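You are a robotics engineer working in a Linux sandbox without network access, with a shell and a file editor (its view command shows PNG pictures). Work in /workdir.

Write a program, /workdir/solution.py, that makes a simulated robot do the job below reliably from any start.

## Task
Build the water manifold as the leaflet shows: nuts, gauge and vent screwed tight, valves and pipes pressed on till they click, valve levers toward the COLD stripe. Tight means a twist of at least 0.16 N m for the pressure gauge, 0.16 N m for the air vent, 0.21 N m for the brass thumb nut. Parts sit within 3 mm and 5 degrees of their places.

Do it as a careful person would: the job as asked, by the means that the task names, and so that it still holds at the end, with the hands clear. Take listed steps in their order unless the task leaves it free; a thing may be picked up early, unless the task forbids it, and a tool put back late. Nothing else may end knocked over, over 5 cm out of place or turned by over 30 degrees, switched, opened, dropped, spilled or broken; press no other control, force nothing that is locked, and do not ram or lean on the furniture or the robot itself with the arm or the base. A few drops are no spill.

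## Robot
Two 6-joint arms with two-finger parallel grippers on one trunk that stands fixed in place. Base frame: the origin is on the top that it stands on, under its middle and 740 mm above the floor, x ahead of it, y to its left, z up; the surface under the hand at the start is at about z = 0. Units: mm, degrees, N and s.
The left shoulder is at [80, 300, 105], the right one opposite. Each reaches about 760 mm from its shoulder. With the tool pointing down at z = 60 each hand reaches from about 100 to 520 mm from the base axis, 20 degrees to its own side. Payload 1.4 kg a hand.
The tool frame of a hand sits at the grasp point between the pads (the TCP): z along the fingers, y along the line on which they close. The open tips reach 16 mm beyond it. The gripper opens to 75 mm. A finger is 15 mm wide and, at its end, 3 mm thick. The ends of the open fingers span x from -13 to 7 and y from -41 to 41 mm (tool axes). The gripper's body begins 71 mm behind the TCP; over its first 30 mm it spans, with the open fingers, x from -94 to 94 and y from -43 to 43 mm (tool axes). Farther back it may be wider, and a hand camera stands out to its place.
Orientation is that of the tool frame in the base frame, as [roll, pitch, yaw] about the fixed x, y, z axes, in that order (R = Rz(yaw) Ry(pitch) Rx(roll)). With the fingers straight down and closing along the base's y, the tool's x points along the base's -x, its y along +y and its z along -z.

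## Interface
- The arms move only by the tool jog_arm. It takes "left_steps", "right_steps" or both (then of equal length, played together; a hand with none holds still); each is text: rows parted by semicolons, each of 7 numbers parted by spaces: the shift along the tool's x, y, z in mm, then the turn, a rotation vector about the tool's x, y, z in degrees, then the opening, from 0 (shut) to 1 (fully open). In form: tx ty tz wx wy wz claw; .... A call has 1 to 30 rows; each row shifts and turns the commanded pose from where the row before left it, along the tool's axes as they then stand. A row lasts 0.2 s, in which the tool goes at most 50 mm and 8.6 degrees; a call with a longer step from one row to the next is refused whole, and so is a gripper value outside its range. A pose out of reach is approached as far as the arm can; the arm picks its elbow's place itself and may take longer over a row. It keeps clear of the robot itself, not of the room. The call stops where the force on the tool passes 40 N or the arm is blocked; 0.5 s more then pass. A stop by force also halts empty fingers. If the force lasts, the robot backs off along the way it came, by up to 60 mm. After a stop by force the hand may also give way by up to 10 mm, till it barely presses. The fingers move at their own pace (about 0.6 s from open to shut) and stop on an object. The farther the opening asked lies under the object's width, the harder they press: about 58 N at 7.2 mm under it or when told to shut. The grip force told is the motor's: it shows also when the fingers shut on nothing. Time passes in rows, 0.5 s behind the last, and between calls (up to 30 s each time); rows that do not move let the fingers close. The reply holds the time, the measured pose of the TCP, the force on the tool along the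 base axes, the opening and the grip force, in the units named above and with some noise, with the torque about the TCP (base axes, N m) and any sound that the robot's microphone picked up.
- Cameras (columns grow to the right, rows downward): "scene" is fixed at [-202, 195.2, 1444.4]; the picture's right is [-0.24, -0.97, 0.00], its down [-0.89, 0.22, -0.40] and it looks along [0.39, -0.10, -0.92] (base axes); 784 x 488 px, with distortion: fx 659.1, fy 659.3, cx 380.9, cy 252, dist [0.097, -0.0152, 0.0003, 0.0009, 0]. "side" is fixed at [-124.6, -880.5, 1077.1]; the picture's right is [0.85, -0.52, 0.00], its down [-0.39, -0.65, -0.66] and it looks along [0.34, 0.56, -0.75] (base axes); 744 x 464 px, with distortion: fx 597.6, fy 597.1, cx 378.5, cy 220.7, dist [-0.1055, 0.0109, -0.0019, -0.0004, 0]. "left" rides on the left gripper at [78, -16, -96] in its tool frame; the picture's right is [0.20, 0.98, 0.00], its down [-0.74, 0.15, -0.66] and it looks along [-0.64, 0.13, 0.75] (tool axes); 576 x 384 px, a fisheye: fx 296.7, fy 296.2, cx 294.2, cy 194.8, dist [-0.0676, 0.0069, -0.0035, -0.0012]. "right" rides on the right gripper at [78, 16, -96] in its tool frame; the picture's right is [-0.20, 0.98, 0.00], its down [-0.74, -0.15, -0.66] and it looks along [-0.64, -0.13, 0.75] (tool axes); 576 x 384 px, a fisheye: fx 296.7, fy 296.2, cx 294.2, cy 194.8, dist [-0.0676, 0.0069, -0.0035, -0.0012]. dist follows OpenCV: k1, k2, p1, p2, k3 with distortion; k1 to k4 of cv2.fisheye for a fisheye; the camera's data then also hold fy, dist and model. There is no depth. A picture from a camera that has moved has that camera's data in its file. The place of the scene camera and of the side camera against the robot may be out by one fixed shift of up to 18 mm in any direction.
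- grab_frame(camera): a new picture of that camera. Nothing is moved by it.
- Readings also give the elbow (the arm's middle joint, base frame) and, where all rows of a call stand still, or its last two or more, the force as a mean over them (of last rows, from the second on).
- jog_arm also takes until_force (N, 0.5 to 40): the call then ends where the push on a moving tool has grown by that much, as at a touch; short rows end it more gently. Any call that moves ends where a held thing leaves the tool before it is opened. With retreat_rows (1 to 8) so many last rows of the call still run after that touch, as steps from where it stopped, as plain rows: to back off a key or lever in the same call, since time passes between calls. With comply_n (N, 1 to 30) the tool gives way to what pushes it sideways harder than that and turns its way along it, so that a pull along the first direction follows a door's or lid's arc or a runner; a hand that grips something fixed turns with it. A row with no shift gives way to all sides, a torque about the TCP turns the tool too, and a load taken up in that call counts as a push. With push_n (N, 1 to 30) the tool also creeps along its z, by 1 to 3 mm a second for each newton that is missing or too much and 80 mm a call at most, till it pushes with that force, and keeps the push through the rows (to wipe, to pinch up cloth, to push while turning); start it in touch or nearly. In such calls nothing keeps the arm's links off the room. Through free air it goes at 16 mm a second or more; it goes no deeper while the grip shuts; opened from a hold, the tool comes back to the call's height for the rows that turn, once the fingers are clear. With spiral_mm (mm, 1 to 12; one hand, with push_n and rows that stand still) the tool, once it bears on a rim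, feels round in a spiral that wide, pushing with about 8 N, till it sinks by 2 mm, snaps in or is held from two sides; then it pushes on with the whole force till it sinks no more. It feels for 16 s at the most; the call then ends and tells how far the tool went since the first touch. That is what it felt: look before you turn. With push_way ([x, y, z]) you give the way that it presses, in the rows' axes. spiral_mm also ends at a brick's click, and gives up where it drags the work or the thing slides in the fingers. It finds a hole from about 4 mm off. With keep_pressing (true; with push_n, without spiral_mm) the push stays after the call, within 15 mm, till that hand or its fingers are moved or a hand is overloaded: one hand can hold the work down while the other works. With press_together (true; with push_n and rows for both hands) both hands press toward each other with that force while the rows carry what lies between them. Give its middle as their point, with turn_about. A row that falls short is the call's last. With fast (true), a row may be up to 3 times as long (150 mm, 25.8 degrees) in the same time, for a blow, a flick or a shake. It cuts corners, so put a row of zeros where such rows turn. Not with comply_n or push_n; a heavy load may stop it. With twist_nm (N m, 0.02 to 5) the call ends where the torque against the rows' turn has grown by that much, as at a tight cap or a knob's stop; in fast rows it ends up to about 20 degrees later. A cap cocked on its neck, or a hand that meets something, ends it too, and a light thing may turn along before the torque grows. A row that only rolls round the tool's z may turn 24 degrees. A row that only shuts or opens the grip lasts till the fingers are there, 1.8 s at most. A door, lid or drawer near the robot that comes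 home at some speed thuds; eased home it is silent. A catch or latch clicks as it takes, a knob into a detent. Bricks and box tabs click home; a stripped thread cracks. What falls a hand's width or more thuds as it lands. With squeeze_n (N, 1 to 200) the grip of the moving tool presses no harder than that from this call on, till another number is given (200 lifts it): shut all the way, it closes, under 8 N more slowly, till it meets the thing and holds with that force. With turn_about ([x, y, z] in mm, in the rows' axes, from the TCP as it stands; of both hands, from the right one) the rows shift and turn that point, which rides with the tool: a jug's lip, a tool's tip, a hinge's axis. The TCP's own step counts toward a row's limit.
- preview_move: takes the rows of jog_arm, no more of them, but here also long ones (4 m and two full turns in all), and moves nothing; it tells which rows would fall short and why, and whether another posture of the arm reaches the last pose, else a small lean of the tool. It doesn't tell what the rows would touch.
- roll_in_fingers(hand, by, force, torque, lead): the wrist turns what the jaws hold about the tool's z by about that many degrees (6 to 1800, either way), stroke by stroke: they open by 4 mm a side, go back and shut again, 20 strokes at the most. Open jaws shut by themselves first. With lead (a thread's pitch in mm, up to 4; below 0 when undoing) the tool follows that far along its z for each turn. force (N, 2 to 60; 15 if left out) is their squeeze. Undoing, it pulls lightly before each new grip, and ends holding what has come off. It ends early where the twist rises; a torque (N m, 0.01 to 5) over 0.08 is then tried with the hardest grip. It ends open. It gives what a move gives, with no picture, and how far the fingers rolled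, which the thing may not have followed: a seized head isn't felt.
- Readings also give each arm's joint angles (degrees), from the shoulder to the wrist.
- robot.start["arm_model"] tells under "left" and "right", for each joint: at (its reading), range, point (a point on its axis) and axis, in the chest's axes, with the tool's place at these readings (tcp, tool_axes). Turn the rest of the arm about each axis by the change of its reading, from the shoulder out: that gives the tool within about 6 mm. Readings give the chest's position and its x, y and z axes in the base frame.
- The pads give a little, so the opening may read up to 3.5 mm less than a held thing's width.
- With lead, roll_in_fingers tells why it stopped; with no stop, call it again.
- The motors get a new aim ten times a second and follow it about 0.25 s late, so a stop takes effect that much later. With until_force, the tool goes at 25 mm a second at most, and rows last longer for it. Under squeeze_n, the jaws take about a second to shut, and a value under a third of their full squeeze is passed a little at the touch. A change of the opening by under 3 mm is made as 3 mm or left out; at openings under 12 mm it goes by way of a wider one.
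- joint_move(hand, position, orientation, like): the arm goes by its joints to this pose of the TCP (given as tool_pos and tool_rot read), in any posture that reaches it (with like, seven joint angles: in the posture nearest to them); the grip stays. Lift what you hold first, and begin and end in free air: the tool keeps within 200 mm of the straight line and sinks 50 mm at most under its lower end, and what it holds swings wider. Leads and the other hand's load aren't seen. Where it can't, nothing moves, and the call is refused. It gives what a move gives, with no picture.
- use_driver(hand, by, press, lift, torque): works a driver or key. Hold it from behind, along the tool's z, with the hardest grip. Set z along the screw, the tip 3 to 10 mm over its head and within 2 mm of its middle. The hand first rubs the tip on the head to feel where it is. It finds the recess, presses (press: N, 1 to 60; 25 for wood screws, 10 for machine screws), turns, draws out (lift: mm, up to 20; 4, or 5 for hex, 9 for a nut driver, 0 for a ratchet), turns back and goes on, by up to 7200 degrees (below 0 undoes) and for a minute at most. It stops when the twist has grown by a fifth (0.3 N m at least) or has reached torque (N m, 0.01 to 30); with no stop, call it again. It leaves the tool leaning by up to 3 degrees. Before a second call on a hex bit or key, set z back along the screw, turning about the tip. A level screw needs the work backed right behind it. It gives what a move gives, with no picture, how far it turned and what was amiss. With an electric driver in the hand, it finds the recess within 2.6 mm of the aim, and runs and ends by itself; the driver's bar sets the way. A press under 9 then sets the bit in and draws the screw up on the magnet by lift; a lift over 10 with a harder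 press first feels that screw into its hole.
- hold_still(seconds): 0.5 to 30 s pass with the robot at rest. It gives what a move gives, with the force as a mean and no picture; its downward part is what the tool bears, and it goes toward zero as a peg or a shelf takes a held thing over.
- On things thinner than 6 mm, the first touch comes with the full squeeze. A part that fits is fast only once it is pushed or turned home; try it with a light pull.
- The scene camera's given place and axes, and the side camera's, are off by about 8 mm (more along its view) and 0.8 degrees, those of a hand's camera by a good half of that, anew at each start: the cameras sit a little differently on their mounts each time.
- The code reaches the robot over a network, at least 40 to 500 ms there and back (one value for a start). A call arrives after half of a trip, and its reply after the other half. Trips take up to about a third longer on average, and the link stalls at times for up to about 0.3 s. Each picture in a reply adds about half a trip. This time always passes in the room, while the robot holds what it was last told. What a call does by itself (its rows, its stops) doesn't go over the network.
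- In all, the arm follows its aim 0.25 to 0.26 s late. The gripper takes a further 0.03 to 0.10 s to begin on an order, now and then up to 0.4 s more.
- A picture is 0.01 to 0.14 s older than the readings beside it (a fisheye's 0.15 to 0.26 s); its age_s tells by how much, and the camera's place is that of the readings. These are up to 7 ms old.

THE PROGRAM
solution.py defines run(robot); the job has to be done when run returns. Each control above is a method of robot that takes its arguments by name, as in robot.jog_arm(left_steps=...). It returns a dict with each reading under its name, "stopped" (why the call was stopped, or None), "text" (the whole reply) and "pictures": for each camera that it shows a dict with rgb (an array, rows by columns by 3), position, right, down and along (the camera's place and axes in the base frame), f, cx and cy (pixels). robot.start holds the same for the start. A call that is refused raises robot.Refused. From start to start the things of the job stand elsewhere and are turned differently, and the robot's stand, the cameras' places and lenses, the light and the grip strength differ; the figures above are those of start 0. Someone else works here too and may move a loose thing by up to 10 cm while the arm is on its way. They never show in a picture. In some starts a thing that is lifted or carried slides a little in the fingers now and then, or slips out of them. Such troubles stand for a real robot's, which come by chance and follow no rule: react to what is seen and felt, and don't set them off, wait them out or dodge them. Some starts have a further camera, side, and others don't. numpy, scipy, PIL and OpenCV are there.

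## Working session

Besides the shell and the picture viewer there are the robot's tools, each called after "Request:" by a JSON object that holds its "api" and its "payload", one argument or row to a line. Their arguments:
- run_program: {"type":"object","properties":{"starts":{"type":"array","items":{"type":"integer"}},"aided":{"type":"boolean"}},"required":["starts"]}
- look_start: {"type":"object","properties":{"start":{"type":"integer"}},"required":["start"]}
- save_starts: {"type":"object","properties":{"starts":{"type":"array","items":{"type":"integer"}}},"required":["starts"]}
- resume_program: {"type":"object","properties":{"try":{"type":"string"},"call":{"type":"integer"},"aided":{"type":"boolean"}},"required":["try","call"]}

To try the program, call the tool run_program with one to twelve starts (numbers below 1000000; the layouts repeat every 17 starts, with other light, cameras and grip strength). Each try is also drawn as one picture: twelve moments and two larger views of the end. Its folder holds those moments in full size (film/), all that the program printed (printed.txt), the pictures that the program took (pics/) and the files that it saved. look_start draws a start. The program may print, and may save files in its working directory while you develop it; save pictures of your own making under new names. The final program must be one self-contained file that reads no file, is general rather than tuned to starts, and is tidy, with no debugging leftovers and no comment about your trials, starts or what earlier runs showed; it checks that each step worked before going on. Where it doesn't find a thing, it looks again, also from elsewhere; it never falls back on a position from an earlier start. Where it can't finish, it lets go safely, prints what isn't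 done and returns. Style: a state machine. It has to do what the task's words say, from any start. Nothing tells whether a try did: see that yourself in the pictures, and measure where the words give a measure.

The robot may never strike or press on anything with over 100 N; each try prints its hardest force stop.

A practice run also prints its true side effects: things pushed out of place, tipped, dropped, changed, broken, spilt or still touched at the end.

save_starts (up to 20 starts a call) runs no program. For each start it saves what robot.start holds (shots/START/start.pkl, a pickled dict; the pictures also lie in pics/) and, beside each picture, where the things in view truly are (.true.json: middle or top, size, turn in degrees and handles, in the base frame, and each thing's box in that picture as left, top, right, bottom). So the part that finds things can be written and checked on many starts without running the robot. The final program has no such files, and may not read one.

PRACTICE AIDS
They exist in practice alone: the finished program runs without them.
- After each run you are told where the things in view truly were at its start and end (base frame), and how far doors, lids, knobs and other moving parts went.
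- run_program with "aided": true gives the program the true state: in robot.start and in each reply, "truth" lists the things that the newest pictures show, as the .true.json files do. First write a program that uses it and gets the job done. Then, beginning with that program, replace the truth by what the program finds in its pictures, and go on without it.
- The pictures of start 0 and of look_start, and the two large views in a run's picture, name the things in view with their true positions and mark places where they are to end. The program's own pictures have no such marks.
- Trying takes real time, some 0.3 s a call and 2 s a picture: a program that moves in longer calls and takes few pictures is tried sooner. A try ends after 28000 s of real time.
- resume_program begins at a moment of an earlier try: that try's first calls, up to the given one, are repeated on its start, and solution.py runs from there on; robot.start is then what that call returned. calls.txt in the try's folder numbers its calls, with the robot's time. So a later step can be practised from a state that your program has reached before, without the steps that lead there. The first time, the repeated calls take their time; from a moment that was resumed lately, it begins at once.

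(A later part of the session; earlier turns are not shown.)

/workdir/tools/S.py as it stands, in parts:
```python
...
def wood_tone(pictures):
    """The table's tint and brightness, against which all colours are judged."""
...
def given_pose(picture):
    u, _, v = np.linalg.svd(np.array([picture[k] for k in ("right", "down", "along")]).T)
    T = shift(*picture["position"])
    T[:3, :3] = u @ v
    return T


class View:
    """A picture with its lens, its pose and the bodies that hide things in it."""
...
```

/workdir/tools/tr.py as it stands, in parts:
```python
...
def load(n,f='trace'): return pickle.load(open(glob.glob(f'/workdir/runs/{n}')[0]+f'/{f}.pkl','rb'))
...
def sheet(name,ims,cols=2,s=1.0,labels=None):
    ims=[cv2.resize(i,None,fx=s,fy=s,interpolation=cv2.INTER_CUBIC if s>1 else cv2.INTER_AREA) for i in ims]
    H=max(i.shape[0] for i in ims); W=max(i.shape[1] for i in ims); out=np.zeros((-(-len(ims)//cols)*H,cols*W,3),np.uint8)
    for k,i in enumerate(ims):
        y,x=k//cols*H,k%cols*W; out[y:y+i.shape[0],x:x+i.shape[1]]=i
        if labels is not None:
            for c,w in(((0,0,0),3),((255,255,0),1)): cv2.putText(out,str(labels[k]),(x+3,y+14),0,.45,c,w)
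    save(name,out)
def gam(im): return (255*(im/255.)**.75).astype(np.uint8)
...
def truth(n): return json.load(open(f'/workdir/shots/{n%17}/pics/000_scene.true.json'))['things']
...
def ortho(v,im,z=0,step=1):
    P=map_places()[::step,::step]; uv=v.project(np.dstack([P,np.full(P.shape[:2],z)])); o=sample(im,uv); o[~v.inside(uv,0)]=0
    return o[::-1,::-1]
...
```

```bash
cd /workdir; cat exp/lab.py exp/e2.py; cat tools/tr.py tools/fake.py tools/plan.py
```

```text
import pickle, time, os, re, traceback
np.set_printoptions(precision=2,suppress=True,linewidth=170)
LOG=[]; TRACE=[]; TRUTH=[None]
def say(*a): print(f'[{TRACE[-1]["t"] if TRACE else 0:.0f}]',*a,file=open('say.txt','a'))
def remark(r): return [l for l in (r.get('text') or '').split('\n') if l and not l.startswith(('left_','right_','chest','time_s')) and 'joints allow' not in l]
_note=Hand.note
def note(s,reply):
    _note(s,reply); TRACE.append(dict(hand=s.name,aim=s.aim,q=s.q,tool=s.tool,r={k[len(s.name)+1:]:v for k,v in reply.items() if k.startswith(s.name)},t=reply.get('time_s'),text=reply.get('text'),stopped=reply.get('stopped')))
Hand.note=note
TAG=['']
def picture(s):
    g=s.robot.grab_frame(camera=s.name); p=g['pictures'][s.name]; TRUTH[0]=g.get('truth') or TRUTH[0]
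    LOG.append(dict(tag=TAG[0],hand=s.name,pic=p,q=s.q,slack=s.slack,width=s.width,truth=TRUTH[0],tool=s.tool,mount=s.mount,tone=s.tone,t=TRACE[-1]['t'] if TRACE else 0,bodies=[])); return p
Hand.picture=picture
_fit=fit
def fit(view,solids,T,*a,**k):
    f=_fit(view,solids,T,*a,**k)
    if LOG and view.rgb is LOG[-1]['pic']['rgb']: LOG[-1]['bodies'].append((next((k.name for k in KINDS if k.solids is solids),'assembly'),f.pose,f.score,f.count))
    return f
KINDS=[PLATE,RACK,CLAMP,NUT,GAUGE,VENT,*BARS.values(),*VALVES.values(),*PIPES.values()]
def dump(): pickle.dump(LOG,open('log.pkl','wb')); pickle.dump(TRACE,open('trace.pkl','wb'))
def startno():
    m=re.search(r'start(\d+)',os.getcwd()); return int(m.group(1)) if m else int(os.environ.get('START',0))
def tpose(t,z=0): return shift(*t['centre'][:2],z)@turn('z',t['yaw'])
def from_truth(B,truth):
    for t in truth:
        n=t['name']; c=RED if 'red' in n.split() else BLUE
        if 'backplate' in n: B.plate=tpose(t)
        elif 'pipe' in n:
            B.rack=tpose(t)@shift(55,-24)
            B.loose+=[Part(PIPES[c],B.rack@shift(*p,8)) for c,p in RACK_HOLES]
        elif 'manifold bar' in n: B.loose.append(Part(BARS[c],tpose(t)@shift(-9.2)))
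        elif 'clamp' in n: B.loose.append(Part(CLAMP,tpose(t,t['centre'][2]-6)))
        elif 'nut' in n: B.loose.append(Part(NUT,tpose(t)))
        elif 'gauge' in n: B.loose.append(Part(GAUGE,tpose(t)))
        elif 'vent' in n: B.loose.append(Part(VENT,tpose(t)@turn('z',90)@VENT.rests[1]))
        elif 'valve' in n: B.loose.append(Part(VALVES[c],tpose(t)@shift(-6)@turn('z',90)@VALVES[c].rests[1]))
def scene(C):
    p=C.robot.grab_frame(camera='scene')['pictures']['scene']; LOG.append(dict(tag='scene',pic=p,bodies=[])); return View(p,given_pose(p),wood_tone([p['rgb']]))
def calibrate(C,h):
    shots=[]; B=C.bench; TAG[0]='plate'; centre=B.plate[:3,3]
    for hd in (-90,-30,30,90,150):
        q=C.viewpoint(h,centre,(260,340,450),25,heading(centre-shoulder(h.side))+hd)
        if q is None: continue
        C.go(h,q); h.pause(); shots.append((h.picture(),h.q,h.slack))
    ok=h.find_mount([x[0] for x in shots]); sc=[]
    for p,q,sl in shots:
        v=h.view_of(p,q,sl); ev=Evidence(v); T=C.calibration.plate
        poses=T@turn('z',np.arange(-8,9,2.)); offs=grid(*[np.arange(-48,49,4.)]*2); votes=ev.weigh(PLATE,poses,offs,300)[0]; i,j=np.unravel_index(votes.argmax(),votes.shape)
        T=shift(*(v.on_level(v.project(T[:3,3])+offs[j],0)-T[:3,3]))@poses[i]
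        f=fit(v,PLATE.solids,T,belief(T,30,6),reaches=(25,14,8,5,3,2,2))
        sc.append(round(f.score,2) if f.score>.68 and C.calibration.update(h,q,sl,v,f) else -round(f.score,2))
    B.plate=C.calibration.plate; say(h.name,ok,sc,C.calibration.state[24:])
LEAF={0:(555,-135,295,720),1:(570,-145,290,720),5:(560,-55,380,760),13:(545,-215,215,650)}
def begin(robot,hands=(0,1)):
    C=Crew(robot); TRUTH[0]=robot.start['truth']; from_truth(C.bench,TRUTH[0]); C.calibration=Calibration(C.hands,C.bench.plate)
    C.rise()
    X=CHART; B=C.bench; B.seen+=1; B.wood+=1; yl=LEAF.get(startno()%17,(540,-160,240,900)); B.wood[((X[...,0]>yl[0])&(X[...,1]>yl[1])&(X[...,1]<yl[2]))|(X[...,0]>780)|(X[...,1]>yl[3])]=0
    for k in hands: calibrate(C,C.hands[k])
    return C
def survey(C,h,n):
    B=C.bench; rng=np.random.default_rng(0); TAG[0]='survey'
    pts=CHART[::5,::5].reshape(-1,3); pts=pts[(pts[:,0]>0)&(norm(pts-shoulder(h.side))<760)&(pts[:,1]*h.side>-100)&(pts[:,0]<760)]
    need=np.ones(len(pts)); v=h.view_of(robot_pic(C,h),h.q,0); v.cover=[(gripper_solids(75),h.arm.tool(h.q))]; free=Evidence(v).open
    Q=rng.uniform([-110,-40,30,0,30,-115],[110,50,140,86,150,115],(4000,6))
    for k in range(n):
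        ter=Terrain(np.maximum(B.heights(),130),h.arm); q=Q[ter.admits(Q,75,ROOMY)]; cam=h.arm.frames(q)[-1]@h.mount
        X=apply(inv(cam),pts); uv=v.pixel(X).round().astype(int); ins=v.inside(uv,15); vis=ins&free[uv[...,1].clip(0,383),uv[...,0].clip(0,575)]
        d=norm(X); good=vis*np.clip((cam[:,2,3][:,None]/d-.45)/.3,0,1)*np.clip((650-d)/250,0,1)
        i=(good@need-0.004*travel_cost(q,h.q)).argmax(); need*=1-.85*good[i]
        C.go(h,q[i],ter); B.chart(h.look())
def robot_pic(C,h): return C.robot.start['pictures'][h.name]
def force(h): return np.array(h.reading('wrist_force'))
def fetch(C,step,part=None):
    B=C.bench; part=part or min((p for p in B.loose if p.kind is step.kind),key=lambda p:norm(p.centre-B.plate[:3,3])); kind=part.kind
    lift=44 if 'pipe' in kind.name else LIFT
    t0=time.process_time(); near=sorted(C.hands,key=lambda h:norm(part.centre-shoulder(h.side)))[0]
    if not getattr(part,'fresh',0):
        TAG[0]='look '+kind.name; C.go(near,C.viewpoint(near,part.centre,(190,240,300,380))); d=C.observe(near,part); say(kind.name,'look',d)
    part.pose=kind.resting(part.pose)[0]; R=Route(B,C.hands,part,step); pk=R.pick(C.hands,lift)
    if pk is None: raise Setback('no grip')
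    h,s,g=pk; part.pose=part.pose@kind.symmetries[s]; part.information*=0; tool=part.pose@kind.grips[g]
    say(kind.name,h.name,'grip',g,'tilt',angle_between(tool[:3,2],-UP).round(),'cpu',round(time.process_time()-t0,1))
    q=h.arm.solve(tool[None]); room=WIDE_GAP if R.terrains[h].admits(q,opening_for(kind.widths[g],WIDE_GAP),TIGHT)[0] else NARROW_GAP
    h.opening=FULL_OPENING; C.go_above(h,tool,LIFT); TAG[0]='hover '+kind.name; d=C.observe(h,part)
    h.opening=opening_for(kind.widths[g],room); C.take(h,part,g,lift)
    g0=C.holds[h].grasp; TAG[0]='held '+kind.name; f=C.feel(h,h.look())
    say(' hover',d and round(d,1),'width',h.width,'F',force(h),'held',round(f.score,2),f.count,'grasp change',untwist(C.holds[h].grasp@inv(g0)).round(1))
    return h,R
def park_part(C,h,pose):
    hold=C.holds[h]; tool=pose@inv(hold.grasp); C.go_above(h,tool,20); h.settle(lifted(tool,8),3,1); r=h.glide(lifted(tool,-1.5),4)
    say(' down',r,untwist(inv(pose)@h.tool@hold.grasp).round(1),'tilt',angle_between(tool[:3,2],-UP).round(),force(h)); C.release(h,WIDE_GAP+6); hold.part.pose=pose; hold.part.fresh=1
def offer(C,h,step,pose,gapz=3,off=(0,0)):
    hold=C.holds[h]; B=C.bench; seat=inv(B.plate)@pose; tool=pose@inv(hold.grasp)
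    C.go_above(h,tool,step.entry+8); TAG[0]='offer '+step.kind.name; v=h.look(); g0=hold.grasp; f=C.feel(h,v); v.cover.append((step.kind.solids,f.pose)); p=C.sight_plate(v)
    pose=p.pose@shift(*off)@seat; tool=pose@inv(hold.grasp); miss=h.settle(shift(z=step.entry+gapz)@tool)
    say(' offer held',round(f.score,2),untwist(hold.grasp@inv(g0)).round(1),'plate',round(p.score,2),untwist(inv(B.plate)@p.pose).round(1),'miss',miss.round(1),'droop',h.droop,'tilt',angle_between(tool[:3,2],-UP).round())
    return pose
def where(C,h,pose): return untwist(inv(pose)@h.tool@C.holds[h].grasp).round(1)
def seated(C,h,step,room=NARROW_GAP+4):
    part=C.holds[h].part; C.release(h,room); C.bench.loose.remove(part); step.done=True; TAG[0]='after '+step.kind.name; h.look()
    c=apply(C.bench.plate@step.seat,step.kind.middle); P=tpose([t for t in TRUTH[0] if 'backplate' in t['name']][0]); t=min((t for t in TRUTH[0] if step.kind.name.split()[-1] in t['name']),key=lambda t:norm(c-t['centre']))
    say(' truth',t['name'],apply(inv(P),t['centre']).round(1),t['yaw'],t['tilt'],t['foot_top_z'])
def bring(C,step):
    part=None
    for _ in range(4):
        h,R=fetch(C,step,part); hold=C.holds[h]; part=hold.part; put=R.put(h,hold.grasp,hold.width)
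        if put is None: raise Setback('nowhere to put')
        if put[1]: return h,put[0]
        park_part(C,h,put[0])
def lay(C,step):
    h,pose=bring(C,step); pose=offer(C,h,step,pose); r=h.glide(shift(z=-2)@pose@inv(C.holds[h].grasp),5); say(' laid',r,where(C,h,pose),force(h)); seated(C,h,step)
def raw(h,rows='0 0 0 0 0 0',n=1,**k):
    r=h.robot.jog_arm(**{h.name+'_steps':'; '.join([f'{rows} {h.opening/75:.3f}']*n)},**k); h.note(r); return r

def foot(C,h,pose): return apply(inv(pose)@h.tool@C.holds[h].grasp,np.zeros(3)).round(1)
def peck(C,h,step,pose,off,depth=8):
    g=inv(C.holds[h].grasp); T=shift(*off)@pose@g
    h.settle(shift(z=step.entry+3)@T,1.2,2); a=apply(shift(*-pose[:3,3])@h.tool@inv(g),np.zeros(3))
    h.glide(shift(z=step.entry-depth)@T,3); b=apply(shift(*-pose[:3,3])@h.tool@inv(g),np.zeros(3))
    return a.round(1),b.round(1)
def back(C,h,step,pose): h.glide(shift(z=step.entry+7)@pose@inv(C.holds[h].grasp),6)
def pecks(C,h,step,pose,offs,depth=8):
    for off in offs:
        a,b=peck(C,h,step,pose,off,depth); say('  peck',off,a,b,'in' if b[2]<step.entry-3 else '--',remark(h.reply)); back(C,h,step,pose)
def wiggle(C,h,push,top,turns=3):
    p=apply(C.holds[h].grasp,np.zeros(3)); k=np.arange(1,turns*10+1); a=np.radians(k*36); r=top*np.sqrt(k/k[-1])
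    F=np.c_[r*np.cos(a),r*np.sin(a),np.full(len(k),-push)]; F[-1,:2]=0
    h.exert(F,p)
def wiggles(C,h,step,pose,offs):
    for off,push,top in offs:
        a,b=peck(C,h,step,pose,off,2); wiggle(C,h,push,top); c=apply(shift(*-pose[:3,3])@h.tool@C.holds[h].grasp,np.zeros(3)).round(1)
        say('  wiggle',off,push,top,a,b,c,remark(h.reply)); back(C,h,step,pose)
def enter(C,h,step,pose,depth=8):
    for off in [(0,0),*ring(1.8,0,6)[:,:2].round(1),*ring(3.4,0,10)[:,:2].round(1)]:
        a,b=peck(C,h,step,pose,off,depth); say('  try',off,a,b,remark(h.reply))
        if b[2]<step.entry-3: return shift(*b[:2])@pose
        back(C,h,step,pose)
    raise Setback('does not enter')
CROSS=[(0,0),(1.5,0),(3,0),(-1.5,0),(-3,0),(0,1.5),(0,3),(0,-1.5),(0,-3)]
WIG=[((4,0),3,3),((0,4),3,3),((-4,0),2,3),((0,-4),2,2)]
def lay2(C,step,test=False):
    h,pose=bring(C,step); pose=offer(C,h,step,pose)
    if test: TAG[0]='gap'; h.look(); pecks(C,h,step,pose,CROSS); wiggles(C,h,step,pose,WIG)
    pose=enter(C,h,step,pose); h.glide(shift(z=-2)@pose@inv(C.holds[h].grasp),5); say(' laid',where(C,h,pose),force(h)); seated(C,h,step)
def press(C,step,test=False,flip=None):
    h,pose=bring(C,step); pose=offer(C,h,step,pose); p=apply(C.holds[h].grasp,step.kind.middle*UP)
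    if test: TAG[0]='gap'; h.look(); pecks(C,h,step,pose,CROSS); wiggles(C,h,step,pose,WIG[:2])
    pose=enter(C,h,step,pose); h.glide(shift(z=2)@pose@inv(C.holds[h].grasp),4); say(' down',where(C,h,pose),force(h),remark(h.reply)); f0=0
    for f in (4,8,12,17,22,28,34):
        r=h.exert(-UP*np.linspace(f0,f,4)[1:,None],p); f0=f; say('  press',f,where(C,h,pose),force(h),h.wrench(p).round(1)[:3],remark(h.reply))
        if r or 'snap' in h.reply['text'] or 'click' in h.reply['text']: break
    h.exert(UP*np.linspace(-f0,5,5)[1:,None],p); say('  pull',where(C,h,pose),remark(h.reply)); seated(C,h,step)
def arcs(C,h,pose):
    "tool poses round the axis, clockwise, longest feasible run"
    g=inv(C.holds[h].grasp); ang=np.arange(0,-720,-5.); T=shift(z=4)@turned(pose,ang)@pose@g; q=h.arm.solve(T); ok=C.terrain(h).admits(q,opening_for(C.holds[h].width,10),TIGHT)&(margin(q)>4)&(margin(h.arm.solve(shift(z=20)@T))>2.5)
    ok[1:]&=np.abs(np.diff(q[:,5]))<30; best=(0,0)
    for i in range(72):
        n=np.argmin(np.r_[ok[i:],False])
        if n>best[1]: best=(i,n)
    return ang[best[0]],5*(best[1]-1)
def turned(pose,ang): return shift(*pose[:3,3])@turn('z',ang)@shift(*-pose[:3,3])
def twirl(h,tools,force,p,**k):
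    q=np.array([h.joints_for(T,0.) for T in tools]); way=np.sign(np.gradient(q,axis=0)); st=np.array([h.strain_for(x,force,p) for x in q]); h.strain=st[-1]
    r=h.steer((q+way*FRICTION_LEAD+st+h.droop)[1:],**k); return r,way[-1]
def tru(C,h,step):
    TAG[0]='turning'; h.look(); c=apply(C.bench.plate@step.seat,step.kind.middle); t=min((t for t in TRUTH[0] if step.kind.name.split()[-1] in t['name']),key=lambda t:norm(c-t['centre'])); return t['foot_top_z'],t['yaw'],t['tilt']
def screw(C,step,own=True,strip=False,test=False):
    h,pose=bring(C,step); a0,span=arcs(C,h,pose); pose=turned(pose,a0)@pose; span=min(span,200); say(' arc',a0,span)
    pose=offer(C,h,step,pose); hold=C.holds[h]; g=inv(hold.grasp); p=apply(hold.grasp,step.kind.middle); TAG[0]='gap'; h.look()
    if test: pecks(C,h,step,pose,CROSS,6)
    a,b=peck(C,h,step,pose,(0,0),3); say('  down',a,b,tru(C,h,step))
    if not own:
        for k in range(5):
            r=C.robot.roll_in_fingers(hand=h.name,by=1080,lead=1.5,torque=step.torque*1.4); h.note(r); say(' roll',where(C,h,pose)[:3],h.width,remark(r),tru(C,h,step))
            if 'stopped' in ' '.join(remark(r)): break
        T=h.read_pose(); raw(h,'0 0 -15 0 0 0',3); T=h.read_pose(); r=C.robot.joint_move(hand=h.name,position=list(T[:3,3]),orientation=list(Rotation.from_matrix(T[:3,:3]).as_euler('xyz',degrees=True))); h.note(r); h.aim=T
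        say(' jm',untwist(inv(T)@h.read_pose()).round(1),remark(r)); C.holds[h]=None; C.bench.loose.remove(hold.part); step.done=True; h.carry(0,np.zeros(3)); return
    z=b[2]; tight=0
    for k in range(16):
        out=[]
        for a in range(0,int(span)-39,40):
            ang=-np.arange(a,a+41,8.); r,way=twirl(h,shift(z=z)@turned(pose,ang)@pose@g,-UP*3,p,**({'squeeze_n':15} if k and not tight else {}))
            w=h.wrench(p,way); x=where(C,h,turned(pose,ang[-1])@pose); out.append((float(foot(C,h,pose)[2]*np.sign(pose[2,2])),round(float(-w[5]),2),float(x[5]),*remark(h.reply))); z=min(z,(h.tool@hold.grasp)[2,3]-pose[2,3]+1)
            if -w[5]>.45 and not strip or 'crack' in h.reply['text']: tight=9; break
        if out[-1][1]>.2: tight+=1
        h.relax(); xy=apply(shift(*-pose[:3,3])@h.tool@hold.grasp,np.zeros(3)).round(1); h.set_opening(opening_for(hold.width,12)); say('  stroke',k,out,xy,tru(C,h,step))
        if tight>(2 if strip else 1): break
        z=xy[2]; twirl(h,shift(z=z+1)@turned(pose,np.linspace(ang[-1],0,26))@pose@g,np.zeros(3),p); h.settle(shift(z=z)@pose@g,1.5,1); h.set_opening(0,squeeze_n=200 if tight else 15)
    h.play([h.aim],squeeze_n=200); seated(C,h,step)
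def run(robot):
    n=startno()
    try:
        C=begin(robot); S=C.bench.steps
        for st in S[:2]: lay2(C,st)
        if n==0: jobs=[(lay2,2,1),(screw,4,1,0,1),(screw,7,1,1),(screw,6,0)]
        if n==5: jobs=[(lay2,2,1),(screw,4,0),(screw,7,1,0,1)]
        if n==13: jobs=[(press,8,1),(press,14,1),(press,11),(press,17),(press,9),(press,15)]
        if n==1: jobs=[(screw,7,0),(press,11,1),(press,17,1),(press,8),(press,14)]
        for f,i,*a in jobs:
            try: f(C,S[i],*a)
            except Setback as e:
                say('SETBACK',e)
                if any(C.holds.values()): break
        for h in C.hands: C.park(h)
    except Exception: print(traceback.format_exc()[-500:])
    finally: dump()
import pickle,glob,sys,numpy as np,cv2
from S import *
np.set_printoptions(precision=2,suppress=True,linewidth=190)
def load(n,f='trace'): return pickle.load(open(glob.glob(f'/workdir/runs/{n}')[0]+f'/{f}.pkl','rb'))
def extra(e): return [l for l in (e['text'] or '').split('\n') if l and not l.startswith(('left_','right_','chest','time_s')) and 'joints allow' not in l]
def save(name,rgb): cv2.imwrite(f'/workdir/v/{name}.png',np.ascontiguousarray(rgb[...,::-1]))
def sheet(name,ims,cols=2,s=1.0,labels=None):
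    ims=[cv2.resize(i,None,fx=s,fy=s,interpolation=cv2.INTER_CUBIC if s>1 else cv2.INTER_AREA) for i in ims]
    H=max(i.shape[0] for i in ims); W=max(i.shape[1] for i in ims); out=np.zeros((-(-len(ims)//cols)*H,cols*W,3),np.uint8)
    for k,i in enumerate(ims):
        y,x=k//cols*H,k%cols*W; out[y:y+i.shape[0],x:x+i.shape[1]]=i
        if labels is not None:
            for c,w in(((0,0,0),3),((255,255,0),1)): cv2.putText(out,str(labels[k]),(x+3,y+14),0,.45,c,w)
    save(name,out)
def gam(im): return (255*(im/255.)**.75).astype(np.uint8)
def over(v,bodies,s=2,crop=None,others=()):
    im=cv2.resize(gam(v.rgb),None,fx=s,fy=s,interpolation=cv2.INTER_CUBIC)
    for solids,T in bodies:
        o=trace(v,solids,T,others,2.)
        for p in v.project(apply(T,o.points)):
            x,y=((p+.5)*s-.5).round().astype(int); im[max(y-(s>2),0):y+1,max(x-(s>2),0):x+1]=(0,255,0)
    return im if crop is None else im[max(0,int(crop[1]*s)):int(crop[3]*s),max(0,int(crop[0]*s)):int(crop[2]*s)]
import json
def truth(n): return json.load(open(f'/workdir/shots/{n%17}/pics/000_scene.true.json'))['things']
def start(n): return pickle.load(open(f'/workdir/shots/{n}/start.pkl','rb'))
PAL=np.array([[150,110,60],[190,190,190],[20,20,20],[255,0,0],[0,60,255],[255,220,0],[255,120,0]],np.float32)
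def clsimg(v): return (v.chances/255.@PAL).clip(0,255).astype(np.uint8)
def ortho(v,im,z=0,step=1):
    P=map_places()[::step,::step]; uv=v.project(np.dstack([P,np.full(P.shape[:2],z)])); o=sample(im,uv); o[~v.inside(uv,0)]=0
    return o[::-1,::-1]
def vw(e,dz=0):
    tool=shift(z=dz)@e['tool']; v=View(e['pic'],tool@e['mount'],e['tone']); v.cover=[(gripper_solids(round(e['width'])),tool)]; return v
def desc(s):
    T=s.fit.pose; return f"{s.kind.name} {apply(T,s.kind.middle).round(1).tolist()} tilt {angle_between(T[:3,2],UP):.0f} sh {s.share:.2f} fit {s.fit.score:.2f}"
"kinematic stand-in for the robot, to catch plain bugs before a real try"
import pickle,numpy as np,json,sys,importlib.util,os,time
os.environ['START']=sys.argv[1]
spec=importlib.util.spec_from_file_location('sol','/workdir/solution.py'); S=importlib.util.module_from_spec(spec); sys.modules['sol']=S; spec.loader.exec_module(S)
class R:
    class Refused(Exception): pass
    def __init__(s,n):
        s.start=pickle.load(open(f'/workdir/shots/{n}/start.pkl','rb')); s.start['truth']=json.load(open(f'/workdir/shots/{n}/pics/000_scene.true.json'))['things']; s.r=dict(s.start); s.t=0; s.T={}
        for h in S.SIDE:
            T=S.shift(*s.r[h+'_tool_pos']); T[:3,:3]=S.Rotation.from_euler('xyz',s.r[h+'_tool_rot'],degrees=True).as_matrix(); s.T[h]=T
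    def jog_arm(s,**k):
        for h in S.SIDE:
            if h+'_steps' in k:
                for row in k[h+'_steps'].split(';'):
                    x=np.array(row.split(),float); m=3 if k.get('fast') else 1; assert S.norm(x[:3])<=50*m and S.norm(x[3:6])<=8.6*m,x
                    s.T[h]=s.T[h]@S.twist(x[:6]); s.t+=.2
                s.r[h+'_tool_pos']=list(s.T[h][:3,3]); s.r[h+'_tool_rot']=list(S.Rotation.from_matrix(s.T[h][:3,:3]).as_euler('xyz',degrees=True)); s.r[h+'_grip_width']=max(x[6]*75,25)
        s.t+=.7; return dict(s.r,stopped=None,time_s=s.t,text='')
    def hold_still(s,seconds): s.t+=seconds+.2; return dict(s.r,stopped=None,time_s=s.t,text='')
    def roll_in_fingers(s,**k): return dict(s.r,stopped='x',time_s=s.t,text='')
    def joint_move(s,**k): return dict(s.r,stopped=None,time_s=s.t,text='')
    def grab_frame(s,camera): return dict(pictures=s.start['pictures'])
if len(sys.argv)>2:
    S.fit=lambda view,solids,T,*a,**k:S.Fit(T,np.zeros((6,6)),0.,0); S.recognise=lambda *a,**k:[]; S.Bench.walls=lambda s:((S.map_places()[...,0]>560)&(np.abs(S.map_places()[...,1])<200)).astype(np.float32)*2000
os.chdir('/tmp'); r=R(int(sys.argv[1])%17); t=time.time(); S.run(r); print('robot s',r.t,'cpu',time.time()-t)
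import sys,importlib.util,pickle,json,time,numpy as np
spec=importlib.util.spec_from_file_location('sol','/workdir/solution.py'); S=importlib.util.module_from_spec(spec); sys.modules['sol']=S; spec.loader.exec_module(S)
from sol import *
def setup(n):
    class R: start=pickle.load(open(f'/workdir/shots/{n}/start.pkl','rb'))
    C=Crew(R); from_truth(C.bench,json.load(open(f'/workdir/shots/{n}/pics/000_scene.true.json'))['things'])
    C.bench.seen+=1; C.bench.wood+=1; C.bench.wood[(CHART[...,0]>560)&(np.abs(CHART[...,1]-C.bench.plate[1,3]*.5)<200)]=0
    return C
if __name__=='__main__':
    C=setup(0); B=C.bench
    for st in B.steps[:6]: st.done=True
    for st in (B.steps[6],B.steps[11]):
        part=[p for p in B.loose if p.kind is st.kind][0]; K=part.kind; part.pose=K.resting(part.pose)[0]
        R=Route(B,C.hands,part,st); R.add_stops(); h=C.hands[1]
        here=grip_costs(R.terrains[h],K,part.pose[None])[0].min(0); stop=grip_costs(R.terrains[h],K,R.stops).min((0,1))
        print(K.name,len(R.stops))
        for g in range(len(K.grips)):
            if min(here[g],stop[g])<NEVER and (K is VENT or K.widths[g]>30): print(g,angle_between(K.grips[g][:3,2],-UP).round(),np.sign(K.grips[g][2,0]),[round(min(x,99)) for x in (here[g],stop[g],R.finish[h][g])],end='; ')
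```

```bash
cd /workdir; ls runs | head -100 | tr '\n' ' '; ls shots/0 shots/0/pics; ls runs/010_start9; cat tools/t5.py tools/t7.py tools/t10.py; python - <<'E'
import json
for t in json.load(open('/workdir/shots/0/pics/000_scene.true.json'))['things']: print({k:v for k,v in t.items() if k!='box'})
E
```

```text
002_start0 003_start0 004_start0 005_start17 005_start18 005_start19 005_start20 005_start21 005_start22 005_start23 005_start24 005_start25 005_start26 005_start27 005_start28 006_start15 007_start17 007_start19 007_start32 007_start33 008_start0 008_start12 008_start15 009_start0 009_start12 010_start0 010_start1 010_start10 010_start11 010_start13 010_start14 010_start3 010_start36 010_start5 010_start7 010_start8 010_start9 011_start0 011_start1 011_start13 012_start0 012_start1 012_start13 012_start5 shots/0:
pics
start.pkl

shots/0/pics:
000_left.json
000_left.png
000_left.true.json
000_right.json
000_right.png
000_right.true.json
000_scene.json
000_scene.png
000_scene.true.json
000_side.json
000_side.png
000_side.true.json
calls.txt
film
film.png
log.pkl
pics
printed.txt
solution.py
trace.pkl
from tr import *
from t3 import wire
import time
ims=[]
for run in ('008_start0','008_start15'):
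  L=load(run,'log')
  for i,e in enumerate(L):
    if e['tag']=='scene':
        v=View(e['pic'],given_pose(e['pic']),wood_tone([e['pic']['rgb']])); t0=time.time(); ev=Evidence(v)
        f=recognise(ev,[PLATE],fine=False)+recognise(ev,[RACK],fine=False); print([desc(s) for s in f],time.time()-t0)
        im=over(v,[(s.kind.solids,s.fit.pose) for s in f],1); ims.append(im[:384,100:676]); continue
    if e['tag']=='plate' or i%3!=2: continue
    v=vw(e,3); t0=time.time(); ev=Evidence(v,v.mask([(PLATE.solids,e['plate'])],3)); oth=[(PLATE.solids,e['plate'])]; f=[]
    for kinds in ([RACK],list(BARS.values()),[CLAMP,NUT,GAUGE,VENT,*VALVES.values()]):
        g=recognise(ev,kinds,oth,near=v.eye,within=330); f+=g; oth+=[(s.kind.solids,s.fit.pose) for s in g]
    print(run,e['tag'],round(time.time()-t0,1))
    for s in f:
        c=apply(s.fit.pose,s.kind.middle); t=min(e['truth'],key=lambda t:norm(c-t['centre'])); print('   ',desc(s),'|',t['name'],(c-t['centre']).round(1))
    im=over(v,[(s.kind.solids,s.fit.pose) for s in f],1)
    for s in f:
        if s.kind is RACK: wire(v,im,RACK_WOOD,s.fit.pose,1,(0,255,255))
    ims.append(im)
sheet('a',ims[:12],3)
from tr import *
exec('def tpose'+open('/workdir/exp/lab.py').read().split('def tpose')[1].split('def scene')[0])
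n=0
L=load(f'010_start{n}','log'); T=load(f'010_start{n}'); B=Bench(); p=L[0]['pic']; v=View(p,given_pose(p),wood_tone([p['rgb']]))
from_truth(B,truth(n)); B.chart(v)
part=[p for p in B.loose if p.kind is BARS[RED]][0]
q=T[-1]['q']; arm=Arm(1); ter=Terrain(B.heights(without=part),arm)
held=[b for b in L[-1]['bodies']][-1][1]; grasp=inv(L[-1]['tool'])@held; load_=apply(grasp,part.kind.hull)
print(q,T[-1]['tool'][:3,3])
for lv in range(3): print(lv,ter.admits(np.array(ways_up(1,q)),26,lv,load_).astype(int), ter.admits(np.array(ways_up(1,q)),26,lv).astype(int))
for S in (np.eye(4),):
    tool=B.plate@B.steps[0].seat@inv(grasp); g=arm.solve(lifted(tool,35)); print(g)
    for lv in range(3): print(lv,ter.admits(np.array(ways_up(1,g)),26,lv,load_).astype(int))
o=ortho(v,gam(v.rgb)).copy(); W=B.walls()[::-1,::-1]>0; o[W]=o[W]*.5+np.array([120,0,120]); save('a',cv2.resize(o,None,fx=1.5,fy=1.5))
from tr import *
X=[];Y=[]
for run,tmax in (('011_start0',232),('011_start1',287),('011_start13',242),('010_start36',1e9)):
    for e in load(run):
        if e['t']>tmax or e['stopped']: continue
        s=SIDE[e['hand']]; q=e['q']; F=link_frames(s,q); ax=joint_axes(s,F); p=np.array([f[:3,3] for f in F[:6]]); tcp=F[-1][:3,3]
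        w=np.array(e['r']['wrist_force']); m=np.array(e['r']['moment'])
        tau=(np.cross(ax,(tcp-p)/1000)@w)+ax@m
        X.append(np.radians(q-inverse(s,e['aim']))); Y.append(tau)
X=np.array(X);Y=np.array(Y)
for j in range(6):
    for lo,hi in ((0,.7),(.7,1.5),(1.5,30)):
        k=(np.abs(np.degrees(X[:,j]))>lo)&(np.abs(np.degrees(X[:,j]))<hi)
        if k.sum()>1:
            kp=X[k,j]@Y[k,j]/(X[k,j]@X[k,j]); print(j+1,(lo,hi),k.sum(),'kp',kp.round(1),'res',(Y[k,j]-kp*X[k,j]).std().round(3),end=' | ')
    print()
k=np.argsort(-np.abs(X[:,3]))[:8]
print(np.c_[np.degrees(X[k]),Y[k]])
{'name': 'manifold backplate', 'centre': [319.0, 36.0, 34.0], 'size': [340.0, 156.0, 67.0], 'yaw': -92.0, 'tilt': 0, 'foot_top_z': [0.0, 67.0]}
{'name': 'red banded manifold bar', 'centre': [351.0, 292.0, 27.0], 'size': [326.0, 30.0, 54.0], 'yaw': 1.0, 'tilt': 0, 'foot_top_z': [0.0, 54.0]}
{'name': 'blue banded manifold bar', 'centre': [465.0, 353.0, 27.0], 'size': [326.0, 30.0, 54.0], 'yaw': -3.0, 'tilt': 0, 'foot_top_z': [0.0, 54.0]}
{'name': 'clamp bar', 'centre': [350.0, 573.0, 10.0], 'size': [22.0, 122.0, 12.0], 'yaw': -142.0, 'tilt': 7, 'foot_top_z': [0.0, 20.0]}
{'name': 'clamp bar', 'centre': [462.0, 120.0, 6.0], 'size': [22.0, 122.0, 12.0], 'yaw': -22.0, 'tilt': 0, 'foot_top_z': [0.0, 12.0]}
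{'name': 'brass thumb nut', 'centre': [609.0, 419.0, 7.0], 'size': [28.0, 28.0, 14.0], 'yaw': -86.0, 'tilt': 0, 'foot_top_z': [0.0, 14.0]}
{'name': 'brass thumb nut', 'centre': [497.0, 91.0, 7.0], 'size': [28.0, 28.0, 14.0], 'yaw': 31.0, 'tilt': 0, 'foot_top_z': [0.0, 14.0]}
{'name': 'pressure gauge', 'centre': [318.0, -234.0, 18.0], 'size': [40.0, 40.0, 35.0], 'yaw': -51.0, 'tilt': 0, 'foot_top_z': [0.0, 35.0]}
{'name': 'air vent', 'centre': [337.0, -370.0, 15.0], 'size': [30.0, 30.0, 55.0], 'yaw': 118.0, 'tilt': 90, 'foot_top_z': [0.0, 30.0]}
{'name': 'red shutoff valve', 'centre': [484.0, 1.0, 11.0], 'size': [25.0, 38.0, 56.0], 'yaw': 99.0, 'tilt': 90, 'foot_top_z': [-5.0, 27.0]}
{'name': 'red shutoff valve', 'centre': [498.0, -78.0, 11.0], 'size': [25.0, 38.0, 56.0], 'yaw': 36.0, 'tilt': 90, 'foot_top_z': [-5.0, 27.0]}
{'name': 'red shutoff valve', 'centre': [543.0, -433.0, 11.0], 'size': [25.0, 38.0, 56.0], 'yaw': 8.0, 'tilt': 90, 'foot_top_z': [-5.0, 27.0]}
{'name': 'blue shutoff valve', 'centre': [246.0, -237.0, 11.0], 'size': [25.0, 38.0, 56.0], 'yaw': 174.0, 'tilt': 90, 'foot_top_z': [-5.0, 27.0]}
{'name': 'blue shutoff valve', 'centre': [137.0, -49.0, 11.0], 'size': [25.0, 38.0, 56.0], 'yaw': -108.0, 'tilt': 90, 'foot_top_z': [-5.0, 27.0]}
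{'name': 'blue shutoff valve', 'centre': [254.0, -477.0, 11.0], 'size': [25.0, 38.0, 56.0], 'yaw': 13.0, 'tilt': 90, 'foot_top_z': [-5.0, 27.0]}
{'name': 'red pipe tail', 'centre': [439.0, -195.0, 48.0], 'size': [16.0, 16.0, 80.0], 'yaw': -90.0, 'tilt': 0, 'foot_top_z': [8.0, 88.0]}
```

View /workdir/start0/pics/000_scene.png

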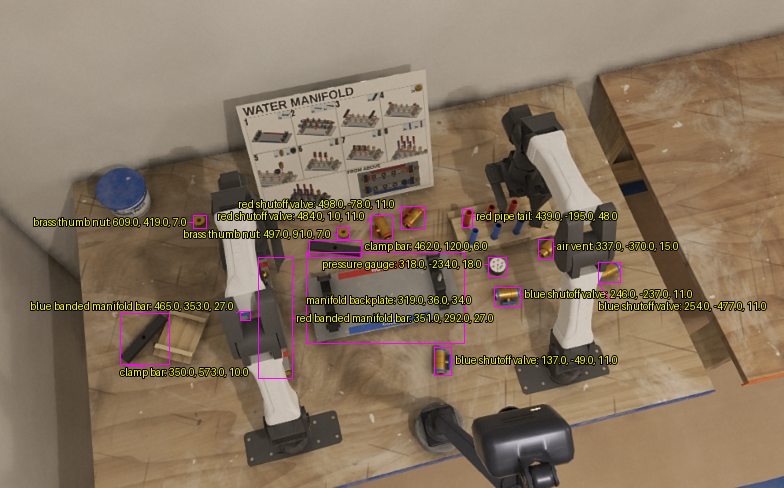

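```bash
cd /workdir/tools; python - <<'E'
from tr import *
ab={'manifold backplate':'P','red banded manifold bar':'Br','blue banded manifold bar':'Bb','clamp bar':'C','brass thumb nut':'N','pressure gauge':'G','air vent':'A','red shutoff valve':'r','blue shutoff valve':'b','red pipe tail':'R'}
for n in range(17):
    print(n,' '.join(f"{ab.get(t['name'],t['name'])}({t['centre'][0]:.0f},{t['centre'][1]:.0f}"+(f",y{t['yaw']:.0f}" if ab.get(t['name']) in('P','Br','Bb','R') else '')+(f",t{t['tilt']},z{t['foot_top_z'][0]:.0f}" if (t['tilt'] not in(0,90) or t['foot_top_z'][0]>0.5 or (t['tilt']==90 and ab.get(t['name']) not in 'Arb')) and ab.get(t['name'])!='R' else '')+")" for t in truth(n)))
for r in sorted(glob.glob('/workdir/runs/010_*')):
    L=pickle.load(open(r+'/log.pkl','rb')); import collections
    print(r[-8:],collections.Counter(e['tag'].split()[0] for e in L))
E
```

```text
0 P(319,36,y-92) Br(351,292,y1) Bb(465,353,y-3) C(350,573,t7,z0) C(462,120) N(609,419) N(497,91) G(318,-234) A(337,-370) r(484,1) r(498,-78) r(543,-433) b(246,-237) b(137,-49) b(254,-477) R(439,-195,y-90)
1 P(301,95,y-89) Br(435,344,y-1) Bb(462,414,y0) C(422,560,t33,z0) C(481,234) N(301,599) N(653,512) G(191,-301) A(485,-205,t90,z4) r(205,-146) r(138,111) r(578,-236) b(471,63) b(478,-73) b(504,-4) R(439,-145,y-90)
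2 P(325,50,y-90) Br(423,296,y0) Bb(445,362,y-3) C(289,609,t13,z0) C(173,212) N(265,616) N(466,453) G(260,-171) A(511,-207,t95,z-1) r(131,41) r(453,73) r(306,-302) b(505,-90) b(331,-448) b(152,-291) R(439,-195,y-90)
3 P(320,-328,y179) Br(196,-129,y167) Bb(311,-22,y6) C(402,208,t10,z0) C(519,133) N(218,91) N(367,225) G(462,-632,t0,z8) A(371,-466) r(415,-813) r(215,-478) r(560,-777) b(188,-772) b(173,-648) b(601,-537) R(418,-543,y-91)
4 P(330,104,y-89) Br(338,350,y-9) Bb(580,478,y20) C(159,475) C(293,613) N(526,241) N(470,249) G(164,-387) A(393,-399) r(518,149) r(104,37) r(512,48) b(225,-147) b(143,-199) b(170,-275) R(439,-145,y-90)
5 P(380,117,y-66) Br(357,349,y-1) Bb(399,405,y0) C(547,468) C(102,528) N(393,588) N(209,298) G(552,-159) A(513,-289) r(629,-230) r(396,-402) r(312,-396) b(319,-116) b(285,-294) b(282,-195) R(439,-145,y-90)
6 P(325,100,y-90) Br(448,356,y0) Bb(396,412,y1) C(464,471) C(311,577,t12,z0) N(626,410) N(381,610) G(529,-200) A(478,-272,t90,z2) r(607,-270) r(283,-231) r(168,128) b(543,-277) b(472,-76) b(158,-118) R(439,-145,y-90)
7 P(335,-190,y-177) Br(261,136,y176) Bb(358,209,y1) C(399,390) C(214,274,t9,z0) N(429,310) N(227,50) G(532,-364) A(473,-629) r(396,-676) r(656,-555) r(281,-579) b(203,-34) b(206,-432) b(609,-365) R(419,-355,y-87)
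8 P(165,30,y92) Br(293,245,y175) Bb(399,305,y0) C(397,497) C(451,410,t90,z0) N(119,397) N(481,404) G(544,-365) A(335,-427) r(295,-227) r(230,-424) r(207,-333) b(584,-244) b(393,-124) b(632,-347) R(439,-245,y-90)
9 P(272,107,y88) Br(165,604,y178) Bb(291,347,y8) C(296,495,t0,z16) C(475,528,t90,z0) N(439,561) N(393,416) G(634,-102) A(105,-173) r(575,-217) r(166,-186) r(407,156) b(425,1) b(445,-75) b(192,-285) R(439,-145,y-90)
10 P(278,193,y111) Br(463,449,y0) Bb(348,515,y-3) C(500,625) C(208,704,t88,z0) N(236,730) N(476,365) G(561,-106,t180,z0) A(472,62) r(481,195) r(296,-83) r(536,-180) b(301,-313) b(55,-144) b(217,-254) R(439,-45,y-90)
11 P(353,177,y-16) Br(454,351,y2) Bb(448,415,y3) C(292,579) C(580,515) N(616,480) N(465,548) G(496,-66) A(510,-232,t96,z-5) r(173,-141) r(538,-317) r(250,-223) b(269,-35) b(389,-52) b(267,-146) R(439,-145,y-90)
12 P(327,31,y-88) Br(381,252,y1) Bb(395,307,y-2) C(212,417) C(531,446,t0,z14) N(430,404) N(538,452) G(491,-90) A(520,-199) r(178,-11) r(320,-335) r(605,-278) b(449,-556) b(203,-387) b(157,-315) R(439,-245,y-90)
13 P(235,14,y-52) Br(427,252,y-3) Bb(427,318,y-2) C(440,472) C(311,501,t8,z0) N(579,417) N(461,184) G(193,-268) A(569,-257) r(259,-336) r(592,-510) r(458,-98) b(490,36) b(213,-455) b(278,-219) R(399,-227,y-80)
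14 P(298,-16,y2) Br(327,134,y172) Bb(385,212,y0) C(272,404) C(478,384,t11,z0) N(678,146) N(453,377) G(510,-458) A(470,-600) r(210,-314) r(229,-625) r(626,-496) b(74,-486) b(200,-203) b(135,-361) R(373,-242,y-81)
15 P(325,50,y-90) Br(344,280,y0) Bb(337,334,y2) C(569,451) C(271,561) N(459,210) N(455,132) G(294,-351) A(512,-345,t71,z-4) r(498,-57) r(117,-122) r(580,-225) b(184,-22) b(214,-282) b(237,-167) R(444,-179,y-88)
16 P(298,33,y-92) Br(399,235,y0) Bb(303,313,y-178) C(466,470) C(308,508) N(581,419) N(318,558) G(564,-458,t0,z8) A(388,-228) r(267,-410) r(448,-31) r(167,-400) b(305,-252) b(504,-166) b(119,13) R(481,-269,y-76)
0_start0 Counter({'plate': 10, 'scene': 1, 'look': 1, 'hover': 1, 'held': 1})
0_start1 Counter({'plate': 10, 'scene': 1, 'look': 1, 'hover': 1, 'held': 1})
_start10 Counter({'survey': 12, 'plate': 10, 'scene': 1})
_start11 Counter({'plate': 10, 'survey': 9, 'scene': 1})
_start13 Counter({'survey': 12, 'plate': 10, 'scene': 1})
_start14 Counter({'plate': 10, 'survey': 2, 'scene': 1})
0_start3 Counter({'plate': 10, 'scene': 1, 'survey': 1})
_start36 Counter({'plate': 5, 'scene': 1})
0_start5 Counter({'survey': 12, 'plate': 10, 'scene': 1})
0_start7 Counter({'plate': 10, 'survey': 8, 'scene': 1})
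0_start8 Counter({'plate': 10, 'scene': 1, 'survey': 1})
0_start9 Counter({'survey': 12, 'plate': 10, 'scene': 1})
```

```bash
cd /workdir/tools; python - <<'E'
from tr import *
ims=[];lab=[]
for n in (0,1,3,5,7,8,9,10,11,13,14,36):
    L=load(f'010_start{n}','log'); p=[e for e in L if e['tag']=='scene'][0]['pic']; v=View(p,given_pose(p),wood_tone([p['rgb']]))
    o=ortho(v,gam(v.rgb),0,1); ims.append(np.ascontiguousarray(o[20:370,60:800])); lab.append(n)
sheet('a',ims,3,0.85,lab)
E
```

```text
(no output)
```

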